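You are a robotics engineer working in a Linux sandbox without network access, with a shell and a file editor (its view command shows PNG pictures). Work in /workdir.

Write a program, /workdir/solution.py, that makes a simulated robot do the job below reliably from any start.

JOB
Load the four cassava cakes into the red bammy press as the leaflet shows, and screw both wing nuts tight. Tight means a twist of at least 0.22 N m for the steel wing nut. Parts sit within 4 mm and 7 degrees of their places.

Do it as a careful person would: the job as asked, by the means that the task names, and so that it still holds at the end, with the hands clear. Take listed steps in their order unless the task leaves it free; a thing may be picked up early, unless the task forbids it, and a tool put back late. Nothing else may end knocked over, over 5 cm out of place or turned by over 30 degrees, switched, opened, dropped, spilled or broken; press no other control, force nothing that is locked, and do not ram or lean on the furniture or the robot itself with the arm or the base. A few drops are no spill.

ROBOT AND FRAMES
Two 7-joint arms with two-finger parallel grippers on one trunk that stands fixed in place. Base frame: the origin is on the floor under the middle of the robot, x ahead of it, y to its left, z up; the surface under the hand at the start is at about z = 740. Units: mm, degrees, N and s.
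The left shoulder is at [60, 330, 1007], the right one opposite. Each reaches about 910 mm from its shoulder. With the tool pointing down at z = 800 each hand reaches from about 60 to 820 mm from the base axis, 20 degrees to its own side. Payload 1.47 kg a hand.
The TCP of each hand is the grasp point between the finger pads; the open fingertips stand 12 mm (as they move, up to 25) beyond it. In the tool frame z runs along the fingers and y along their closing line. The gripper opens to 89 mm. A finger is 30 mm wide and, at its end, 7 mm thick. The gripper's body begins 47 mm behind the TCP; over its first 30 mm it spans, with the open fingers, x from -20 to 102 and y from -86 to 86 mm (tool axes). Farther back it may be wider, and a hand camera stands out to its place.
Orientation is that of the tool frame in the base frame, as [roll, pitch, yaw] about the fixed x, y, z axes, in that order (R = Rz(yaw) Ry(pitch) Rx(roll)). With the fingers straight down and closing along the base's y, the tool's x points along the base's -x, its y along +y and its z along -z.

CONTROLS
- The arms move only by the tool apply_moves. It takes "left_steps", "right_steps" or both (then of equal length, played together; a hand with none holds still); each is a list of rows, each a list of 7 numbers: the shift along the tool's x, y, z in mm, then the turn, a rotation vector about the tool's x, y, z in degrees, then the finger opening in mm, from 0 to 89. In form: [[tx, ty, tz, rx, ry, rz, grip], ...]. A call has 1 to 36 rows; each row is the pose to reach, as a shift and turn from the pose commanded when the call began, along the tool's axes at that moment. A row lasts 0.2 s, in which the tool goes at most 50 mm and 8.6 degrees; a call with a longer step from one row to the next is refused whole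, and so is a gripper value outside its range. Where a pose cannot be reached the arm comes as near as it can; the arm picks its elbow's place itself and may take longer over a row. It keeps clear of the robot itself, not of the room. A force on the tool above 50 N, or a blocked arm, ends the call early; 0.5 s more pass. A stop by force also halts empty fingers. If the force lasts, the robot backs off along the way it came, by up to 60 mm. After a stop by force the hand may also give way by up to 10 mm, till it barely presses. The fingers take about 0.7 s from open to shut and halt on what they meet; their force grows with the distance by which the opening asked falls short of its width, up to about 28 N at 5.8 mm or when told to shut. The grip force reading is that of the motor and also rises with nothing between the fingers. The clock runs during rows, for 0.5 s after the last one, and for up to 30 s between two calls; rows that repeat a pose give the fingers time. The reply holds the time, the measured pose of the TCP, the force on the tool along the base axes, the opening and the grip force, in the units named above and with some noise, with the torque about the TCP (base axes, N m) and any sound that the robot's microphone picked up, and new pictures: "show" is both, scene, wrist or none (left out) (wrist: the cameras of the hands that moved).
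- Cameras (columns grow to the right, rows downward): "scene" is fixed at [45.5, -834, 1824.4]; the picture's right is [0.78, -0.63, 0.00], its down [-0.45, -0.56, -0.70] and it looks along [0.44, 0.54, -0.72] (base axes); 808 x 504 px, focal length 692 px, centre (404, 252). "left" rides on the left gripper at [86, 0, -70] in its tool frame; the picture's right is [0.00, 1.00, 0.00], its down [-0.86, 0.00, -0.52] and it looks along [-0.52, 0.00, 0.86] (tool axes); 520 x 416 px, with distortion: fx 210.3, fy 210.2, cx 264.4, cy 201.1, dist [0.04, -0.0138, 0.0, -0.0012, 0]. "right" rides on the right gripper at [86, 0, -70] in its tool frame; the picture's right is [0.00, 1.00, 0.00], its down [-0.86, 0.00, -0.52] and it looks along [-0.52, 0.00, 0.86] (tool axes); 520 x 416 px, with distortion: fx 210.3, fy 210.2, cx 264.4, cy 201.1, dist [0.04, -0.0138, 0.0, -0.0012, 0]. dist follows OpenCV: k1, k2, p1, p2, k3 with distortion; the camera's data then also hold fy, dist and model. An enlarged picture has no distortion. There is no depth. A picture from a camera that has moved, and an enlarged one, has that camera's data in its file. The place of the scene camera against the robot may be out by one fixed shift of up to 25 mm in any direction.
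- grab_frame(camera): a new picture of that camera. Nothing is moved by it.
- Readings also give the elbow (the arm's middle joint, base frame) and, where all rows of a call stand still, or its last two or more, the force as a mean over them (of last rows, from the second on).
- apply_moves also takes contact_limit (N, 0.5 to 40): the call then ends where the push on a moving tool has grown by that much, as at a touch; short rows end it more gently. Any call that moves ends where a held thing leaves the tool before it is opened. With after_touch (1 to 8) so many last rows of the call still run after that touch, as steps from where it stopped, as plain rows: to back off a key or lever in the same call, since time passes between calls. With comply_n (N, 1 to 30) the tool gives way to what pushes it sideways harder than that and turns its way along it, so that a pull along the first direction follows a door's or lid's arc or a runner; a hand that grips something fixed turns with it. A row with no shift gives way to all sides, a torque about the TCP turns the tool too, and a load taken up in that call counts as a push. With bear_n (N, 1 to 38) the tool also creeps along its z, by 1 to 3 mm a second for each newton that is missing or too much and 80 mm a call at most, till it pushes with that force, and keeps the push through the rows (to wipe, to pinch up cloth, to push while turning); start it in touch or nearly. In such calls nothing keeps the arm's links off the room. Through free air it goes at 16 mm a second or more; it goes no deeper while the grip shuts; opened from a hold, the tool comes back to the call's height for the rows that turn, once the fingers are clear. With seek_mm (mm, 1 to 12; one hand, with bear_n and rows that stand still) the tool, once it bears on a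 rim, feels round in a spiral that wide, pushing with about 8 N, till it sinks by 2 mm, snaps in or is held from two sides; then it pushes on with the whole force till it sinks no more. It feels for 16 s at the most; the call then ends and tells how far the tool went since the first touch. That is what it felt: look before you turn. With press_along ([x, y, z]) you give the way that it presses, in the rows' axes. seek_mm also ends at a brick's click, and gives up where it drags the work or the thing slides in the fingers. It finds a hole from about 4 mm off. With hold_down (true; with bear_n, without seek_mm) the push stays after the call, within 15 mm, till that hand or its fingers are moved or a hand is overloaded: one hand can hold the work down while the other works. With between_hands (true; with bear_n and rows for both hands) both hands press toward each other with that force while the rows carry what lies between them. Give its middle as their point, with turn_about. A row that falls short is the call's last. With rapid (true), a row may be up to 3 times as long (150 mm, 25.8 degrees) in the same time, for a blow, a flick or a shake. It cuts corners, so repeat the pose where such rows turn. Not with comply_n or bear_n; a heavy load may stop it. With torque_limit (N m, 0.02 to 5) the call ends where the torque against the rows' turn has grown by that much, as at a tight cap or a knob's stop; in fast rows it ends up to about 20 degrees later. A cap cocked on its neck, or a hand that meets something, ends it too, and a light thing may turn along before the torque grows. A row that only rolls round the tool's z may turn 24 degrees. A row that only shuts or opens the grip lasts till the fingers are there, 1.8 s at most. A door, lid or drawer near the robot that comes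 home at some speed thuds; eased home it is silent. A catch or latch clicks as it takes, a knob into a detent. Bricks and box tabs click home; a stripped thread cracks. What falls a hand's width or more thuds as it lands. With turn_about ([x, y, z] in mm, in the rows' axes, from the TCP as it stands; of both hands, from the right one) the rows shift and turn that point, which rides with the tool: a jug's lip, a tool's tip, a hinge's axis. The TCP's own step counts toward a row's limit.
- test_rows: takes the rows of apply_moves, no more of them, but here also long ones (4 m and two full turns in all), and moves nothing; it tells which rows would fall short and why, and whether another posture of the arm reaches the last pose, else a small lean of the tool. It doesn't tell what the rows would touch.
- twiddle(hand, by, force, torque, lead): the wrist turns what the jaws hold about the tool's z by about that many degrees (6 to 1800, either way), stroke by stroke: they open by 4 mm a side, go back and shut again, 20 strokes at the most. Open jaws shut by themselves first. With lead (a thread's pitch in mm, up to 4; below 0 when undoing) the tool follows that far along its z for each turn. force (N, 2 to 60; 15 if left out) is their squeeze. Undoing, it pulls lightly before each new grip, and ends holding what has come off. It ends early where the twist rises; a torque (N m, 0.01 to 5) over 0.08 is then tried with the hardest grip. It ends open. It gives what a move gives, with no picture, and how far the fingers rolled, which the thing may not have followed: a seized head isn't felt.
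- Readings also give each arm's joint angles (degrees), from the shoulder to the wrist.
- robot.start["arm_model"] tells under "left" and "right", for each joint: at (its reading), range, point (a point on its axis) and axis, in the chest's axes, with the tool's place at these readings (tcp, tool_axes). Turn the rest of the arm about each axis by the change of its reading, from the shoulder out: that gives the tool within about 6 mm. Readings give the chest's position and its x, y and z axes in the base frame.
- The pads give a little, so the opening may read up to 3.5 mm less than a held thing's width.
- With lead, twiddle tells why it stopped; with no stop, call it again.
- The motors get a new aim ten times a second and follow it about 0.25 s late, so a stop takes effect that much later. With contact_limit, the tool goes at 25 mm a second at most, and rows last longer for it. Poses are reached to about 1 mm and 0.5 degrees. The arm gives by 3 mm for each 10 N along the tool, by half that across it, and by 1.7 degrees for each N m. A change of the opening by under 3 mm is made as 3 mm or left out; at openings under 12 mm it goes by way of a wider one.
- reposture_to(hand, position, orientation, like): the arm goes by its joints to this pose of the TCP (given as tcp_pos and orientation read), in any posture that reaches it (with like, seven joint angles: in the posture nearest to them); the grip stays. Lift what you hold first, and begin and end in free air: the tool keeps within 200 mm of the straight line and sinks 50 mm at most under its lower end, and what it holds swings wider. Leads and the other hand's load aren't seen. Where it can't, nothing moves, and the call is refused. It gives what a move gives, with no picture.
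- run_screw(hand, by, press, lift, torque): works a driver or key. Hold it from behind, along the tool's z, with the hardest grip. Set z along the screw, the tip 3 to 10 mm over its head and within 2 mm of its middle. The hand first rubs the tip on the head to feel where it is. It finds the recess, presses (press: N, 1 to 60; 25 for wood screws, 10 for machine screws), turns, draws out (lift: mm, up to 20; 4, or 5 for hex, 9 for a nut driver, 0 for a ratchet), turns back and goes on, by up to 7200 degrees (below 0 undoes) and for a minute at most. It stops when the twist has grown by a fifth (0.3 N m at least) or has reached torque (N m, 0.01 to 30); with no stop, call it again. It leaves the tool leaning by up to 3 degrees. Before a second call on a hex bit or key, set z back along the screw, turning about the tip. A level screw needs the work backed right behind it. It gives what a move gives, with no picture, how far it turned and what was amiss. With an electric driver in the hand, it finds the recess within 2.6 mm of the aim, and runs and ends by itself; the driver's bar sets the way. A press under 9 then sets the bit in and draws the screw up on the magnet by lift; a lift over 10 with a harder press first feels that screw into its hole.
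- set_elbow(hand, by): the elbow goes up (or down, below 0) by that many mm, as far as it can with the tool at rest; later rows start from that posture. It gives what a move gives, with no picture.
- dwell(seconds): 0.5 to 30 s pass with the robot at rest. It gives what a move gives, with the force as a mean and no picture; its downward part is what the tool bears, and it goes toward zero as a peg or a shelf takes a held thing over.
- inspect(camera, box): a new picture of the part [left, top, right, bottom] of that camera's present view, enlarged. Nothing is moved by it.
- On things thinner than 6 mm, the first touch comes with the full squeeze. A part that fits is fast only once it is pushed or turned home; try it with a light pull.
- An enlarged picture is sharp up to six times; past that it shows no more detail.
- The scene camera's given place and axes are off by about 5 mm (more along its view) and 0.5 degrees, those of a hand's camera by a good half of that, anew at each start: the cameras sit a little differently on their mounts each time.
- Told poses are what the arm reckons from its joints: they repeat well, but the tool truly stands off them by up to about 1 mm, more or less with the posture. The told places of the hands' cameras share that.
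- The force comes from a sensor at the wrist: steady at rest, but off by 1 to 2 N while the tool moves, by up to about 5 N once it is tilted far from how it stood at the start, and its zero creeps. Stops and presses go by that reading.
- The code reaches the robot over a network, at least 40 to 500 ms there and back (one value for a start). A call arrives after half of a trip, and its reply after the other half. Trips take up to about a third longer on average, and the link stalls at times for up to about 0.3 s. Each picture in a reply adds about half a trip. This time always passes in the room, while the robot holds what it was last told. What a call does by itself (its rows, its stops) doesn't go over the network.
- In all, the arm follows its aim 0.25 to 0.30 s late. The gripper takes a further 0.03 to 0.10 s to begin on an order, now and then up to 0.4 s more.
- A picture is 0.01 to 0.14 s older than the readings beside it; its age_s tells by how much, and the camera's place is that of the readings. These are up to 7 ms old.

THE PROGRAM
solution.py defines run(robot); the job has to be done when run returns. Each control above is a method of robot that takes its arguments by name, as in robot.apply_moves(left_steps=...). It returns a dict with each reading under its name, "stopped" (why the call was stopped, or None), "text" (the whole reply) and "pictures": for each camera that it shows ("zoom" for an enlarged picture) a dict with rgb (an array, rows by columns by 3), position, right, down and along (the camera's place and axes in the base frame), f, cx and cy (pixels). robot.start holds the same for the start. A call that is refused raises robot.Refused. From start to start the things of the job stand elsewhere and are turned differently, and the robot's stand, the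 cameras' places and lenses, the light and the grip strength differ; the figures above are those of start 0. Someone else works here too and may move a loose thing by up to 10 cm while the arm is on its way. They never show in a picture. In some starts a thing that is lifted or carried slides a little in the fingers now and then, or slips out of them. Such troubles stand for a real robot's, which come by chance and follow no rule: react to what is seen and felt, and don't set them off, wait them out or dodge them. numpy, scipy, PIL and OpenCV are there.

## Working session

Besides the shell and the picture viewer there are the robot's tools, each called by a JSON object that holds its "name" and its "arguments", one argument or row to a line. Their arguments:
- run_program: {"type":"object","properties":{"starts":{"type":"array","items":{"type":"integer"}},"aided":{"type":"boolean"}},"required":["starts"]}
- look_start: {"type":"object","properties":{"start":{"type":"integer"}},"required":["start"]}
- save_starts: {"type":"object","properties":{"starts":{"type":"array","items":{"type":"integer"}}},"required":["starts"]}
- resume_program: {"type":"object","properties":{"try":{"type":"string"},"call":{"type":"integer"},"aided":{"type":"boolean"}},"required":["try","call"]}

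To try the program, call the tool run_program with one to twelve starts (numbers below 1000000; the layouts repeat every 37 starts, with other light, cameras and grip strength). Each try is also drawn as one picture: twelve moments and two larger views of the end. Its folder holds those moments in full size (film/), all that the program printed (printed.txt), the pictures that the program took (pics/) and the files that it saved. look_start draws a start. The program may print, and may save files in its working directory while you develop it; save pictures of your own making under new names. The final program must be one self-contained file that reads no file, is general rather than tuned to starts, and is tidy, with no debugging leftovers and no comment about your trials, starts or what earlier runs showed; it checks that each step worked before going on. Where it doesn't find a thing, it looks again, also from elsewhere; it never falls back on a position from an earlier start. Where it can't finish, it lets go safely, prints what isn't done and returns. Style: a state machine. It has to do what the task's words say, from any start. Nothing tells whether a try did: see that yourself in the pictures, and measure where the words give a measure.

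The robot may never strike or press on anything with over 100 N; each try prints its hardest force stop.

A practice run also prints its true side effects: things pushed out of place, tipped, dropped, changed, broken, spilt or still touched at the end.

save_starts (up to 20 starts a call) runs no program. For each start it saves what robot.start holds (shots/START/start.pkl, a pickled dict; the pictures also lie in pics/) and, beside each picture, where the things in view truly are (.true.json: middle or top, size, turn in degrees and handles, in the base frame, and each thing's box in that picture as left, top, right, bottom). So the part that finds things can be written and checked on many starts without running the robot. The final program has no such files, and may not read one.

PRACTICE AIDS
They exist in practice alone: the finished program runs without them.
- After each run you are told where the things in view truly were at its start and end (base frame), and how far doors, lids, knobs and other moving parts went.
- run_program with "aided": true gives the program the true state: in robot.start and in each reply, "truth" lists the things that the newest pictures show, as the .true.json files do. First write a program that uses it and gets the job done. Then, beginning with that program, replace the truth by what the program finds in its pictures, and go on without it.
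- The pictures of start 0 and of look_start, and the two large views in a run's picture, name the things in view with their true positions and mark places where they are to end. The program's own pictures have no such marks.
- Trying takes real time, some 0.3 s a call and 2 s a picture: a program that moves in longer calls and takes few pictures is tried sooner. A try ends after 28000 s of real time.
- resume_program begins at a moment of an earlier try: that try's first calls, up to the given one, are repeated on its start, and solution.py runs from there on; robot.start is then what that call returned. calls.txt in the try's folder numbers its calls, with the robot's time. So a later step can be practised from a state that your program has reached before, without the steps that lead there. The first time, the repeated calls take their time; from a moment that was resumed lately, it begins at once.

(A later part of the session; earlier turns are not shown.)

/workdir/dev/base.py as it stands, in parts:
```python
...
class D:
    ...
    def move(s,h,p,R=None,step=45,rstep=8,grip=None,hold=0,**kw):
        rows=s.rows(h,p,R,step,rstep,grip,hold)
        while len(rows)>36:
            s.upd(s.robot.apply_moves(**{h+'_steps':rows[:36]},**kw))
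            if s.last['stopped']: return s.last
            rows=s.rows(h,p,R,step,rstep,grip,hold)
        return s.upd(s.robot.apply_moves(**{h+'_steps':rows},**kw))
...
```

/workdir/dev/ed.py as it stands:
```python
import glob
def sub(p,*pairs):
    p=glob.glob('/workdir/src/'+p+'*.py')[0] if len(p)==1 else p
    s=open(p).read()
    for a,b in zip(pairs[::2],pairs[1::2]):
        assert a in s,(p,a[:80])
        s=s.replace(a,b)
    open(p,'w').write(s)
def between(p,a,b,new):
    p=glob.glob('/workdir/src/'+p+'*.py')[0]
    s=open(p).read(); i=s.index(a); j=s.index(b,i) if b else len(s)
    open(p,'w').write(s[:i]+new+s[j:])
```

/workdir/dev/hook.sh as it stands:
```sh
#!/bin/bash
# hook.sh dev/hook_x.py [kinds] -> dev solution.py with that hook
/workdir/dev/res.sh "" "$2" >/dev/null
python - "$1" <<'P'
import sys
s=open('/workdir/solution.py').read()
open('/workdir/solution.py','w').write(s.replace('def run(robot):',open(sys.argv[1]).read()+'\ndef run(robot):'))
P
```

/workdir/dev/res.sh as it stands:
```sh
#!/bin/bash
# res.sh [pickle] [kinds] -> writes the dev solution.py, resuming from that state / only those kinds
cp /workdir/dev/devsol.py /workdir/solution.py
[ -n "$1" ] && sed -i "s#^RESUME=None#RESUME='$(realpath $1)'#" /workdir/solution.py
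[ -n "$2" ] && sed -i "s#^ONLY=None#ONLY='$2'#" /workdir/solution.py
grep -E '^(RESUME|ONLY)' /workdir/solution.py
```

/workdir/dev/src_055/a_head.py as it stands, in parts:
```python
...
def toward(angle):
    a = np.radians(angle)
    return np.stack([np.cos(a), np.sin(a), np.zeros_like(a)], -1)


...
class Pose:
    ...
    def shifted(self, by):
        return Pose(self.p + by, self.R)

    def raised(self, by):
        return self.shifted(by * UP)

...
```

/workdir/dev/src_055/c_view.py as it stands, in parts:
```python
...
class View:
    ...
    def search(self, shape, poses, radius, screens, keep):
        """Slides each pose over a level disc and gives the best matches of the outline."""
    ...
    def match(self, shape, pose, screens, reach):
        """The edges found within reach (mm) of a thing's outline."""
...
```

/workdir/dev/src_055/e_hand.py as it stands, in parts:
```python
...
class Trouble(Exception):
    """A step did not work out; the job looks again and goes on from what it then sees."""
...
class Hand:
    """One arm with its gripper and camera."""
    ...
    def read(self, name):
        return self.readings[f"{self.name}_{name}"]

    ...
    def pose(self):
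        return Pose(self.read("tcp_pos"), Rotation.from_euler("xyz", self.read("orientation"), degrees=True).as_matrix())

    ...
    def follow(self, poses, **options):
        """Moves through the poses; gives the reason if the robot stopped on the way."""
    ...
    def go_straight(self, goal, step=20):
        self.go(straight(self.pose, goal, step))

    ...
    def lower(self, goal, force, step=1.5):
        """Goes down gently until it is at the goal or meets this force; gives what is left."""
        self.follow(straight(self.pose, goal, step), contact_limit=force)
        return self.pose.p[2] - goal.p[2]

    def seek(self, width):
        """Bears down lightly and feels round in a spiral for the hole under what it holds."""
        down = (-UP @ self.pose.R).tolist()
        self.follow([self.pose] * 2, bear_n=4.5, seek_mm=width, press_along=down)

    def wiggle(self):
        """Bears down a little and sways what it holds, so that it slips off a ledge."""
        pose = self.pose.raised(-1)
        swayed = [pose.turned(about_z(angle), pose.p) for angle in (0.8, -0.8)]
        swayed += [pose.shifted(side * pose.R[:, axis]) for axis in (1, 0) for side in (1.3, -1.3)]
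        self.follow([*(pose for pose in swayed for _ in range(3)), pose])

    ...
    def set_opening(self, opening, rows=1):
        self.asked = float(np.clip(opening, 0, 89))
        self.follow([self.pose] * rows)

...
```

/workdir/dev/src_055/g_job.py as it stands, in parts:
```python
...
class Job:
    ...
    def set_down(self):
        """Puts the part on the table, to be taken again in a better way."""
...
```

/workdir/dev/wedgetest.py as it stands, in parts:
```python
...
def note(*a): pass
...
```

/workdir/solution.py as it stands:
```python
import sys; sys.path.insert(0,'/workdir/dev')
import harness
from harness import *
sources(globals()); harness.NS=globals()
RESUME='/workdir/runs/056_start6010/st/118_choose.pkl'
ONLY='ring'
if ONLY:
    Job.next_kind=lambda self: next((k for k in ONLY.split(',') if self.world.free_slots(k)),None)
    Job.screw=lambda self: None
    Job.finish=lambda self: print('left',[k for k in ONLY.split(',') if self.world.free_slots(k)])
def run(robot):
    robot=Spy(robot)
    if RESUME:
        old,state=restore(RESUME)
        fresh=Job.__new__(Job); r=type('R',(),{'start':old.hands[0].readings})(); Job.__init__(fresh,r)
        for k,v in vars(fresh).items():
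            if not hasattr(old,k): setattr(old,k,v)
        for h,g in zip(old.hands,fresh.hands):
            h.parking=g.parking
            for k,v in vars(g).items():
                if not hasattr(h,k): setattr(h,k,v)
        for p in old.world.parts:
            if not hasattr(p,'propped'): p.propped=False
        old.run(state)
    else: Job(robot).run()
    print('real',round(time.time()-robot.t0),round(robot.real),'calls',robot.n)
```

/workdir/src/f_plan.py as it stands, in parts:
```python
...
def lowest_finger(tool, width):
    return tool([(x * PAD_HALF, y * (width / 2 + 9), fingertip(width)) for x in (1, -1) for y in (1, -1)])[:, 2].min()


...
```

View /workdir/view/t.png

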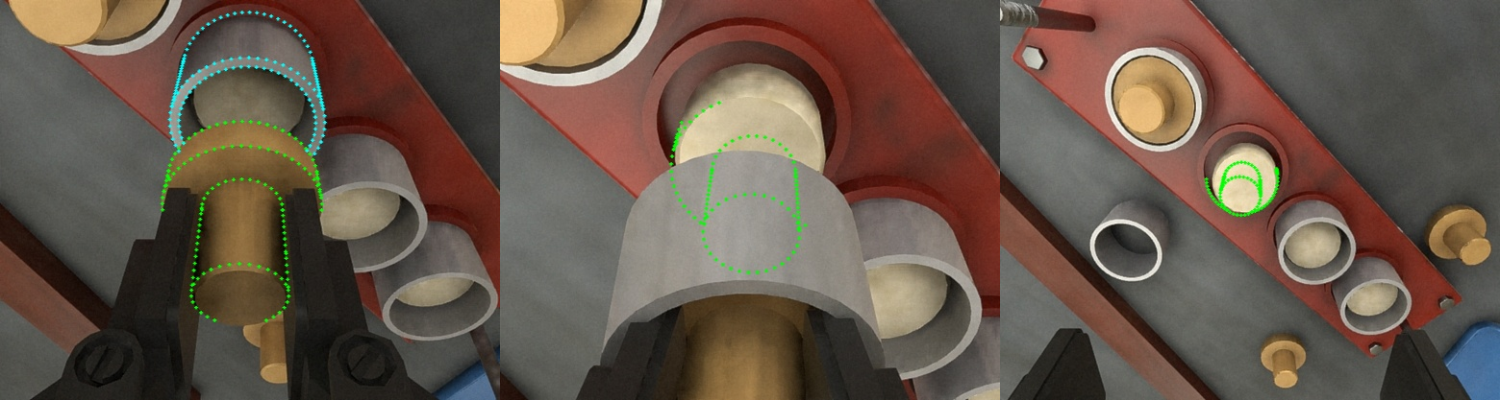

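```bash
cd /workdir && python - <<'P'
import glob,re,collections
n=collections.Counter()
for d in sorted(glob.glob('runs/0[2-5]*_start*')):
    if int(d[5:8])<27 or int(d[5:8]) in (29,30,33,35,38,43): continue
    try: L=open(d+'/log.txt').read().splitlines()
    except: continue
    kind=None
    for i,l in enumerate(L):
        m=re.match(r'\[(\d+)\] # move (\w+) ',l)
        if m: kind=m[2]
        if '# lowered' in l: low=l; n[kind]+=1
        if '# sought' in l and kind!='nut':
            f=lambda s:[round(float(x),1) for x in s[s.index('off [')+5:s.rindex(']')].split()]
            m=re.search(r"first touch': (\[.*?\])",L[i-1]); t=[int(re.search(r' t(\d+) ',x)[1]) for x in L[i-6:i] if re.search(r' t(\d+) ',x)]
            print(d[5:],kind,f(low),f(l),m and m[1],t[-1]-t[-2])
print(n)
P
```

```text
027_start112 ring [0.9, -0.6, 6.8] [-0.6, -0.5, -0.2] [-1.4, 0.0, -6.8] 5
027_start82 ring [0.4, 1.1, 7.1] [-1.3, -0.0, -0.2] [-1.5, -1.2, -7.0] 7
028_start125 ring [0.6, -0.1, 6.6] [-0.9, 1.4, 0.1] [-1.5, 1.6, -0.1] 17
028_start127 ring [0.5, -0.5, 6.7] [-0.4, 0.7, -0.1] [-0.8, 0.8, -6.6] 4
028_start79 plunger [-0.5, -0.3, 12.9] [3.3, -2.3, -4.0] [3.9, -0.9, -2.5] 18
031_start113 plunger [0.1, -0.9, 13.2] [1.0, -0.0, -1.1] [0.9, 1.1, -14.2] 7
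034_start129 ring [0.7, -0.3, 7.0] [-1.3, 1.4, 0.1] [-1.9, 1.3, 0.2] 6
034_start152 plunger [0.4, 1.1, 13.3] [-2.7, 1.6, -5.0] [-3.7, -0.1, -18.1] 8
034_start187 ring [-0.2, 0.6, 4.3] [0.9, 1.1, -0.4] [1.2, 0.5, -4.8] 15
036_start264 ring [0.2, -0.6, 7.0] [-0.5, -1.9, -0.7] [-0.7, -2.0, -0.7] 18
036_start271 ring [0.9, 0.2, 5.3] [-1.0, -1.0, 5.5] [-1.5, -1.1, 0.1] 18
036_start273 ring [0.1, -0.1, 7.2] [-0.2, 0.9, 0.1] [-0.3, 0.8, -6.9] 5
036_start273 ring [-0.5, -0.2, 7.5] [0.4, 1.5, 0.6] [0.4, 1.6, -6.4] 5
037_start308 ring [0.9, 0.4, 7.5] [0.1, 0.9, 0.2] [-1.9, 0.2, -7.3] 4
037_start308 plunger [0.4, -0.6, 12.6] [-5.0, -1.4, -4.1] [-5.6, -1.5, -3.0] 19
037_start311 ring [0.9, -0.1, 7.4] [-0.3, 1.2, 0.3] [-1.1, 1.2, -6.9] 4
042_start541 plunger [0.2, 0.8, 13.2] [0.2, 1.5, -2.5] [-0.2, 0.7, -15.9] 4
042_start693 ring [0.2, -0.2, 6.8] [-1.0, 1.7, 0.0] [-1.4, 1.7, -0.1] 18
042_start731 plunger [0.3, 0.3, 13.8] [2.8, -0.6, -0.7] [1.2, -0.6, -13.7] 6
042_start731 bar [0.9, 0.5, 26.0] [-3.8, 1.5, 1.6] [-3.6, 1.5, -24.5] 8
042_start845 ring [-0.4, -0.8, 6.7] [-0.3, -0.1, -0.1] [-0.4, 0.7, -6.6] 3
042_start845 plunger [-0.6, -0.6, 13.3] [2.2, -0.6, -3.5] [1.7, -0.5, -2.2] 19
044_start2421 plunger [0.1, 0.4, 13.3] [2.5, -0.8, -0.8] [1.3, -1.0, -13.4] 8
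044_start2460 ring [0.1, 0.1, 3.7] [1.0, -1.2, 2.9] [0.9, -1.5, -0.5] 18
045_start2035 ring [0.2, -0.5, 7.5] [-1.4, 1.9, 1.2] [-1.7, 2.3, -6.2] 8
045_start3015 ring [0.4, -0.2, 6.8] [0.6, 0.5, 0.7] [0.2, 0.9, 0.1] 18
045_start3018 bar [0.1, 0.1, 25.8] [0.4, 4.4, 1.3] [0.0, 4.4, -24.3] 9
046_start4000 ring [-0.2, -0.6, 7.6] [-0.7, -0.3, 0.8] [-1.1, 0.4, -6.6] 4
047_start5042 plunger [-0.0, 0.4, 13.5] [1.3, 0.6, -3.8] [0.9, 0.0, -17.3] 6
047_start5043 ring [0.4, 0.1, 6.8] [-2.7, 2.2, 0.1] [-3.3, 2.4, -0.2] 18
056_start6003 plunger [0.5, 0.3, 12.6] [-0.4, -4.9, -7.4] [-0.9, -5.4, -6.2] 19
Counter({'ring': 575, 'cake': 565, 'plunger': 542, 'nut': 286, 'bar': 130})
```

```bash
cd /workdir && python - <<'P'
import sys; sys.path.insert(0,'dev')
from ed import *
between('g','''        lift = max(0.0, FINGER_FLOOR[kind] - lowest_finger(place, move.width))
        force, step''','''    def set_down(self):''','''        self.insert(kind, place, max(0.0, FINGER_FLOOR[kind] - lowest_finger(place, move.width)))
        return "release"

    def insert(self, kind, place, lift):
        """Lowers the hand to its place, or to that much over it; sways and feels round where the part catches."""
        hand, (force, step) = self.hand, {"cake": (2.5, 0.7), "nut": (4, 0.7)}.get(kind, (4, 1.5))

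        def height():
            return hand.pose.p[2] - place.p[2] - lift

        def sway():
            hand.wiggle()
            hand.lower(hand.pose.raised(-2 - height()), force, step)
            note("wiggled: off", hand.pose.p - place.p)  #dev

        hand.lower(place.raised(lift or -2), force, step)
        note("lowered: off", hand.pose.p - place.raised(lift).p, "lift", round(lift, 1))  #dev
        if kind in ("ring", "plunger") and height() > FEELING[kind]:
            sway()
        if height() > FEELING[kind]:
            hand.seek(4)
            note("sought: off", hand.pose.p - place.raised(lift).p)  #dev
        if kind == "bar" and height() < 2 * SEATING[kind]:
            sway()
        if height() > SEATING[kind]:
            raise Trouble(f"the {kind} does not go in")
        if kind == "plunger" and height() < -3:
            # The fingertips must not open inside the ring.
            hand.go_straight(place.raised(lift), 3)

''')
P
cat > dev/hook_off.py <<'P'
import random
_ms=Job.measure_seat
def ms(self,view):
    s=_ms(self,view)
    if s is not None and self.move.part.kind in('ring','plunger'):
        d=random.uniform(0.9,2.2)*toward(random.uniform(0,360)); note('offset',d); s=s.shifted(d)
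    return s
Job.measure_seat=ms
P
dev/hook.sh dev/hook_off.py ring,cake,plunger; python -c "print([s%37 for s in range(6012,6018)])"
```

```text
[18, 19, 20, 21, 22, 23]
```

{"name": "run_program", "arguments": {
  "starts": [6012,6013,6014,6015,6016],
  "aided": true
}}

```text
start 6012: the program ran to its end; ended at 541 s after 241 calls; force stops 0; side effects: none; picture: runs/060_start6012/film.png
truly, at the start (base frame, mm): press ring middle [466.0, 146.0, 758.0], turned 145.0 degrees; cassava cake middle [531.0, -504.0, 755.0], turned -72.0 degrees; wooden plunger middle [634.0, 148.0, 760.0], turned 153.0 degrees; press ring middle [585.0, 25.0, 758.0], turned -99.0 degrees; cassava cake middle [555.0, -581.0, 755.0], turned -72.0 degrees; wooden plunger middle [700.0, -94.0, 760.0], turned -70.0 degrees; press ring middle [733.0, 14.0, 758.0], turned -43.0 degrees; cassava cake middle [607.0, -480.0, 755.0], turned -72.0 degrees; wooden plunger middle [669.0, -182.0, 760.0], turned -86.0 degrees; press ring middle [762.0, 111.0, 758.0], turned 3.0 degrees; cassava cake middle [631.0, -556.0, 755.0], turned -72.0 degrees; wooden plunger middle [689.0, -341.0, 760.0], turned -78.0 degrees; press bar middle [406.0, -250.0, 749.0], turned -87.0 degrees; steel wing nut middle [489.0, -67.0, 749.0], turned -31.0 degrees; steel wing nut middle [734.0, -418.0, 751.0], turned -61.0 degrees
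truly, at the end (base frame, mm): press ring middle [594.0, -245.0, 778.0], turned 105.0 degrees; cassava cake middle [594.0, -247.0, 771.0], turned -39.0 degrees; wooden plunger middle [594.0, -115.0, 802.0], turned 132.0 degrees; press ring middle [594.0, -178.0, 778.0], turned -119.0 degrees; wooden plunger middle [594.0, -310.0, 802.0], turned -91.0 degrees; press ring middle [594.0, -310.0, 778.0], turned -108.0 degrees; cassava cake middle [595.0, -114.0, 771.0], turned -29.0 degrees; wooden plunger middle [595.0, -178.0, 802.0], turned -87.0 degrees; press ring middle [594.0, -114.0, 778.0], turned 34.0 degrees; cassava cake middle [595.0, -180.0, 771.0], turned -43.0 degrees; wooden plunger middle [595.0, -245.0, 802.0], turned -69.0 degrees; press bar middle [406.0, -250.0, 749.0], turned -87.0 degrees; steel wing nut middle [489.0, -67.0, 749.0], turned -31.0 degrees; steel wing nut middle [734.0, -418.0, 751.0], turned -61.0 degrees; leaflet middle [892.0, -206.0, 873.0], turned -91.0 degrees; blue enamel tray middle [581.0, -530.0, 746.0], turned -72.0 degrees
left []
real 374 313 calls 241

start 6013: the program ran to its end; ended at 505 s after 245 calls; force stops 0; side effects: none; picture: runs/060_start6013/film.png
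truly, at the start (base frame, mm): press ring middle [469.0, 89.0, 758.0], turned 125.0 degrees; cassava cake middle [604.0, -401.0, 755.0], turned -58.0 degrees; wooden plunger middle [726.0, 69.0, 760.0], turned -142.0 degrees; press ring middle [432.0, 170.0, 758.0], turned 104.0 degrees; cassava cake middle [647.0, -468.0, 755.0], turned -58.0 degrees; wooden plunger middle [727.0, -47.0, 760.0], turned -113.0 degrees; press ring middle [664.0, 232.0, 758.0], turned 172.0 degrees; cassava cake middle [672.0, -358.0, 755.0], turned -58.0 degrees; wooden plunger middle [756.0, -126.0, 760.0], turned -85.0 degrees; press ring middle [602.0, 121.0, 758.0], turned -101.0 degrees; cassava cake middle [715.0, -426.0, 755.0], turned -58.0 degrees; wooden plunger middle [435.0, -325.0, 760.0], turned -106.0 degrees; press bar middle [528.0, -106.0, 749.0], turned -90.0 degrees; steel wing nut middle [762.0, 174.0, 749.0], turned -82.0 degrees; steel wing nut middle [723.0, -251.0, 749.0], turned 140.0 degrees
truly, at the end (base frame, mm): press ring middle [630.0, -138.0, 778.0], turned 91.0 degrees; cassava cake middle [628.0, -205.0, 771.0], turned -32.0 degrees; wooden plunger middle [631.0, -8.0, 802.0], turned -153.0 degrees; press ring middle [629.0, -206.0, 778.0], turned 64.0 degrees; cassava cake middle [629.0, -73.0, 771.0], turned -11.0 degrees; wooden plunger middle [630.0, -72.0, 802.0], turned -114.0 degrees; press ring middle [630.0, -8.0, 778.0], turned 150.0 degrees; cassava cake middle [629.0, -138.0, 771.0], turned -40.0 degrees; wooden plunger middle [630.0, -138.0, 802.0], turned -85.0 degrees; press ring middle [630.0, -72.0, 778.0], turned -120.0 degrees; cassava cake middle [631.0, -8.0, 771.0], turned -11.0 degrees; wooden plunger middle [630.0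, -206.0, 802.0], turned -96.0 degrees; press bar middle [528.0, -106.0, 749.0], turned -90.0 degrees; steel wing nut middle [762.0, 174.0, 749.0], turned -82.0 degrees; steel wing nut middle [723.0, -251.0, 749.0], turned 140.0 degrees; leaflet middle [927.0, -106.0, 873.0], turned -90.0 degrees
Step 'fetch' did not work out: the fingers missed the ring
left []
real 387 305 calls 245

start 6014: the program ran to its end; ended at 523 s after 222 calls; force stops 0; side effects: none; picture: runs/060_start6014/film.png
truly, at the start (base frame, mm): press ring middle [641.0, 151.0, 758.0], turned -132.0 degrees; cassava cake middle [609.0, -557.0, 755.0], turned -79.0 degrees; wooden plunger middle [511.0, 89.0, 760.0], turned 175.0 degrees; press ring middle [767.0, 22.0, 758.0], turned 40.0 degrees; cassava cake middle [624.0, -635.0, 755.0], turned -79.0 degrees; wooden plunger middle [715.0, -128.0, 760.0], turned -64.0 degrees; press ring middle [758.0, 126.0, 758.0], turned -67.0 degrees; cassava cake middle [687.0, -541.0, 755.0], turned -79.0 degrees; wooden plunger middle [761.0, -314.0, 760.0], turned -76.0 degrees; press ring middle [640.0, 15.0, 758.0], turned 127.0 degrees; cassava cake middle [703.0, -620.0, 755.0], turned -79.0 degrees; wooden plunger middle [704.0, -375.0, 760.0], turned -119.0 degrees; press bar middle [453.0, -242.0, 749.0], turned 130.0 degrees; steel wing nut middle [528.0, -22.0, 749.0], turned 91.0 degrees; steel wing nut middle [452.0, -379.0, 749.0], turned -147.0 degrees
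truly, at the end (base frame, mm): press ring middle [627.0, -347.0, 778.0], turned 156.0 degrees; wooden plunger middle [630.0, -148.0, 802.0], turned 156.0 degrees; press ring middle [627.0, -214.0, 778.0], turned 70.0 degrees; wooden plunger middle [627.0, -347.0, 802.0], turned -84.0 degrees; press ring middle [629.0, -149.0, 778.0], turned -96.0 degrees; wooden plunger middle [627.0, -213.0, 802.0], turned -66.0 degrees; press ring middle [628.0, -280.0, 778.0], turned 98.0 degrees; wooden plunger middle [628.0, -280.0, 802.0], turned -109.0 degrees; press bar middle [453.0, -242.0, 749.0], turned 130.0 degrees; steel wing nut middle [528.0, -22.0, 749.0], turned 91.0 degrees; leaflet middle [917.0, -213.0, 873.0], turned -88.0 degrees
left []
real 385 303 calls 222

start 6015: the program ran to its end; ended at 450 s after 223 calls; force stops 0; side effects: none; picture: runs/060_start6015/film.png
truly, at the start (base frame, mm): press ring middle [523.0, 328.0, 758.0], turned -143.0 degrees; cassava cake middle [559.0, -328.0, 755.0], turned -59.0 degrees; wooden plunger middle [754.0, 226.0, 760.0], turned -177.0 degrees; press ring middle [546.0, 230.0, 758.0], turned -82.0 degrees; cassava cake middle [600.0, -397.0, 755.0], turned -59.0 degrees; wooden plunger middle [698.0, 100.0, 760.0], turned -69.0 degrees; press ring middle [677.0, 333.0, 758.0], turned 37.0 degrees; cassava cake middle [627.0, -287.0, 755.0], turned -59.0 degrees; wooden plunger middle [762.0, -101.0, 760.0], turned -115.0 degrees; press ring middle [658.0, 204.0, 758.0], turned -109.0 degrees; cassava cake middle [668.0, -356.0, 755.0], turned -59.0 degrees; wooden plunger middle [738.0, -159.0, 760.0], turned -113.0 degrees; press bar middle [391.0, 27.0, 749.0], turned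 -120.0 degrees; steel wing nut middle [624.0, 284.0, 749.0], turned -91.0 degrees; steel wing nut middle [749.0, -247.0, 751.0], turned -109.0 degrees; blue enamel tray middle [614.0, -342.0, 746.0], turned -59.0 degrees
truly, at the end (base frame, mm): press ring middle [628.0, 65.0, 778.0], turned -174.0 degrees; cassava cake middle [629.0, -3.0, 771.0], turned -14.0 degrees; wooden plunger middle [629.0, -67.0, 802.0], turned 154.0 degrees; press ring middle [628.0, -3.0, 778.0], turned -103.0 degrees; wooden plunger middle [628.0, -2.0, 802.0], turned -79.0 degrees; press ring middle [628.0, -135.0, 778.0], turned -1.0 degrees; cassava cake middle [629.0, 63.0, 771.0], turned -37.0 degrees; wooden plunger middle [628.0, -135.0, 802.0], turned -115.0 degrees; press ring middle [629.0, -68.0, 778.0], turned -131.0 degrees; wooden plunger middle [629.0, 65.0, 802.0], turned -93.0 degrees; press bar middle [391.0, 27.0, 749.0], turned -120.0 degrees; steel wing nut middle [624.0, 284.0, 749.0], turned -91.0 degrees; steel wing nut middle [749.0, -247.0, 751.0], turned -109.0 degrees; leaflet middle [927.0, -35.0, 873.0], turned -90.0 degrees; blue enamel tray middle [614.0, -342.0, 746.0], turned -59.0 degrees
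left []
real 347 268 calls 223

start 6016: the program ran to its end; ended at 510 s after 229 calls; force stops 0; side effects: none; picture: runs/060_start6016/film.png
truly, at the start (base frame, mm): press ring middle [603.0, 9.0, 758.0], turned 52.0 degrees; cassava cake middle [596.0, -573.0, 755.0], turned -105.0 degrees; wooden plunger middle [508.0, -104.0, 760.0], turned -61.0 degrees; press ring middle [791.0, 38.0, 758.0], turned -75.0 degrees; cassava cake middle [576.0, -651.0, 755.0], turned -105.0 degrees; wooden plunger middle [686.0, -182.0, 760.0], turned -73.0 degrees; press ring middle [399.0, 12.0, 758.0], turned -125.0 degrees; cassava cake middle [674.0, -594.0, 755.0], turned -105.0 degrees; wooden plunger middle [721.0, -299.0, 760.0], turned -107.0 degrees; press ring middle [662.0, -91.0, 758.0], turned 98.0 degrees; cassava cake middle [653.0, -671.0, 755.0], turned -105.0 degrees; wooden plunger middle [682.0, -391.0, 760.0], turned -86.0 degrees; press bar middle [413.0, -335.0, 749.0], turned -67.0 degrees; steel wing nut middle [554.0, 147.0, 749.0], turned 170.0 degrees; steel wing nut middle [720.0, -473.0, 751.0], turned -99.0 degrees
truly, at the end (base frame, mm): press ring middle [593.0, -315.0, 778.0], turned 21.0 degrees; cassava cake middle [594.0, -182.0, 771.0], turned -65.0 degrees; wooden plunger middle [594.0, -251.0, 802.0], turned -81.0 degrees; press ring middle [594.0, -251.0, 778.0], turned -94.0 degrees; cassava cake middle [593.0, -251.0, 771.0], turned -62.0 degrees; wooden plunger middle [591.0, -382.0, 802.0], turned -93.0 degrees; press ring middle [592.0, -382.0, 778.0], turned -175.0 degrees; cassava cake middle [593.0, -382.0, 771.0], turned -80.0 degrees; wooden plunger middle [592.0, -314.0, 802.0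], turned -107.0 degrees; press ring middle [593.0, -183.0, 778.0], turned 88.0 degrees; wooden plunger middle [592.0, -184.0, 802.0], turned -67.0 degrees; press bar middle [413.0, -335.0, 749.0], turned -67.0 degrees; steel wing nut middle [554.0, 147.0, 749.0], turned 170.0 degrees; steel wing nut middle [720.0, -473.0, 751.0], turned -99.0 degrees; leaflet middle [892.0, -283.0, 873.0], turned -90.0 degrees; blue enamel tray middle [625.0, -622.0, 746.0], turned -105.0 degrees
left []
real 380 300 calls 229
```

```bash
cd /workdir && python - <<'P'
import glob,re,collections,numpy as np
rows=collections.defaultdict(list)
for d in sorted(glob.glob('runs/060_start*')):
    L=open(d+'/log.txt').read().splitlines(); cur=None
    for i,l in enumerate(L):
        m=re.match(r'\[(\d+)\] # move (\w+) ',l)
        if m: kind=m[2]
        f=lambda s:[round(float(x),1) for x in s[s.index('[',6)+1:s.rindex(']')].split()]
        if '# offset' in l: cur=[f"{np.hypot(*f(l)[:2]):.1f}"]; rows[kind].append(cur)
        if kind!='cake' if cur else False:
            for w in ('lowered','wiggled','sought'):
                if '# '+w in l: cur.append(f"{w[0]}{f(l)[2]}")
for k,v in rows.items(): print(k,' | '.join(' '.join(c) for c in v))
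F=[np.abs(eval(m)).max() for d in glob.glob('runs/060_start*') for m in re.findall(r' F (\[.*?\])',open(d+'/log.txt').read())]
print(sorted(F)[-8:])
P
```

```text
ring 1.9 l7.1 w6.7 s0.4 | 1.6 l7.2 w0.1 | 1.1 l-0.5 | 1.8 l7.1 w0.2 | 1.4 l0.4 | 2.0 l0.4 | 1.1 l3.1 w3.0 s0.9 | 1.3 l7.1 w0.3 | 1.9 l7.3 w0.7 | 1.8 l7.1 w6.9 s-0.2 | 1.7 l7.6 w7.5 s0.8 | 1.3 l7.0 w0.7 | 1.7 l6.8 w7.0 s0.0 | 1.3 l7.2 w0.3 | 1.6 l7.0 w6.6 s1.1 | 1.6 l0.5 | 1.4 l0.5 | 2.1 l7.1 w5.3 s-1.0 | 1.9 l6.9 w6.1 s-0.3 | 1.3 l7.2 w0.5
plunger 1.4 l-1.3 | 1.1 l-1.1 | 0.9 l-1.1 | 1.5 l13.6 w-1.0 | 1.0 l-0.4 | 2.0 l13.3 w-1.5 | 1.6 l12.8 w-0.6 | 1.2 l12.6 w-1.6 | 1.0 l-0.4 | 1.3 l1.1 | 1.0 l-1.6 | 1.9 l13.8 w-2.4 | 1.7 l-1.6 | 2.1 l-0.7 | 1.6 l-0.9 | 1.6 l-0.9 | 1.7 l-1.1 | 1.2 l-1.1 | 1.4 l-1.1 | 0.9 l-1.0
[np.float64(3.1), np.float64(3.2), np.float64(3.2), np.float64(3.2), np.float64(3.2), np.float64(3.3), np.float64(3.6), np.float64(3.9)]
```

```bash
cd /workdir && cat > dev/hook_slip.py <<'P'
import random
_carry=Job.carry; _go=Hand.go; ARM=[None]; DONE=[0]
def go(self,poses):
    if ARM[0] and len(poses)>6:
        w=ARM[0]; ARM[0]=None; DONE[0]+=1
        k=random.randrange(3,len(poses)-2); self.follow(poses[:k]); a=self.asked
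        self.asked=w+12; self.follow(poses[k:k+4]); print('forced slip',w,self.pose.p.round(),'call',SPY[0].n); self.set_opening(a)
        raise Trouble('left the tool')
    return _go(self,poses)
def carry(self):
    ARM[0]=self.move.width if self.move.part.kind!='bar' and DONE[0]<4 and random.random()<0.2 else None
    try: return _carry(self)
    finally: ARM[0]=None
Job.carry=carry; Hand.go=go
P
dev/hook.sh dev/hook_slip.py; cp -r src dev/src_060; python -c "print([s%37 for s in range(7011,7023)])"
```

```text
[18, 19, 20, 21, 22, 23, 24, 25, 26, 27, 28, 29]
```

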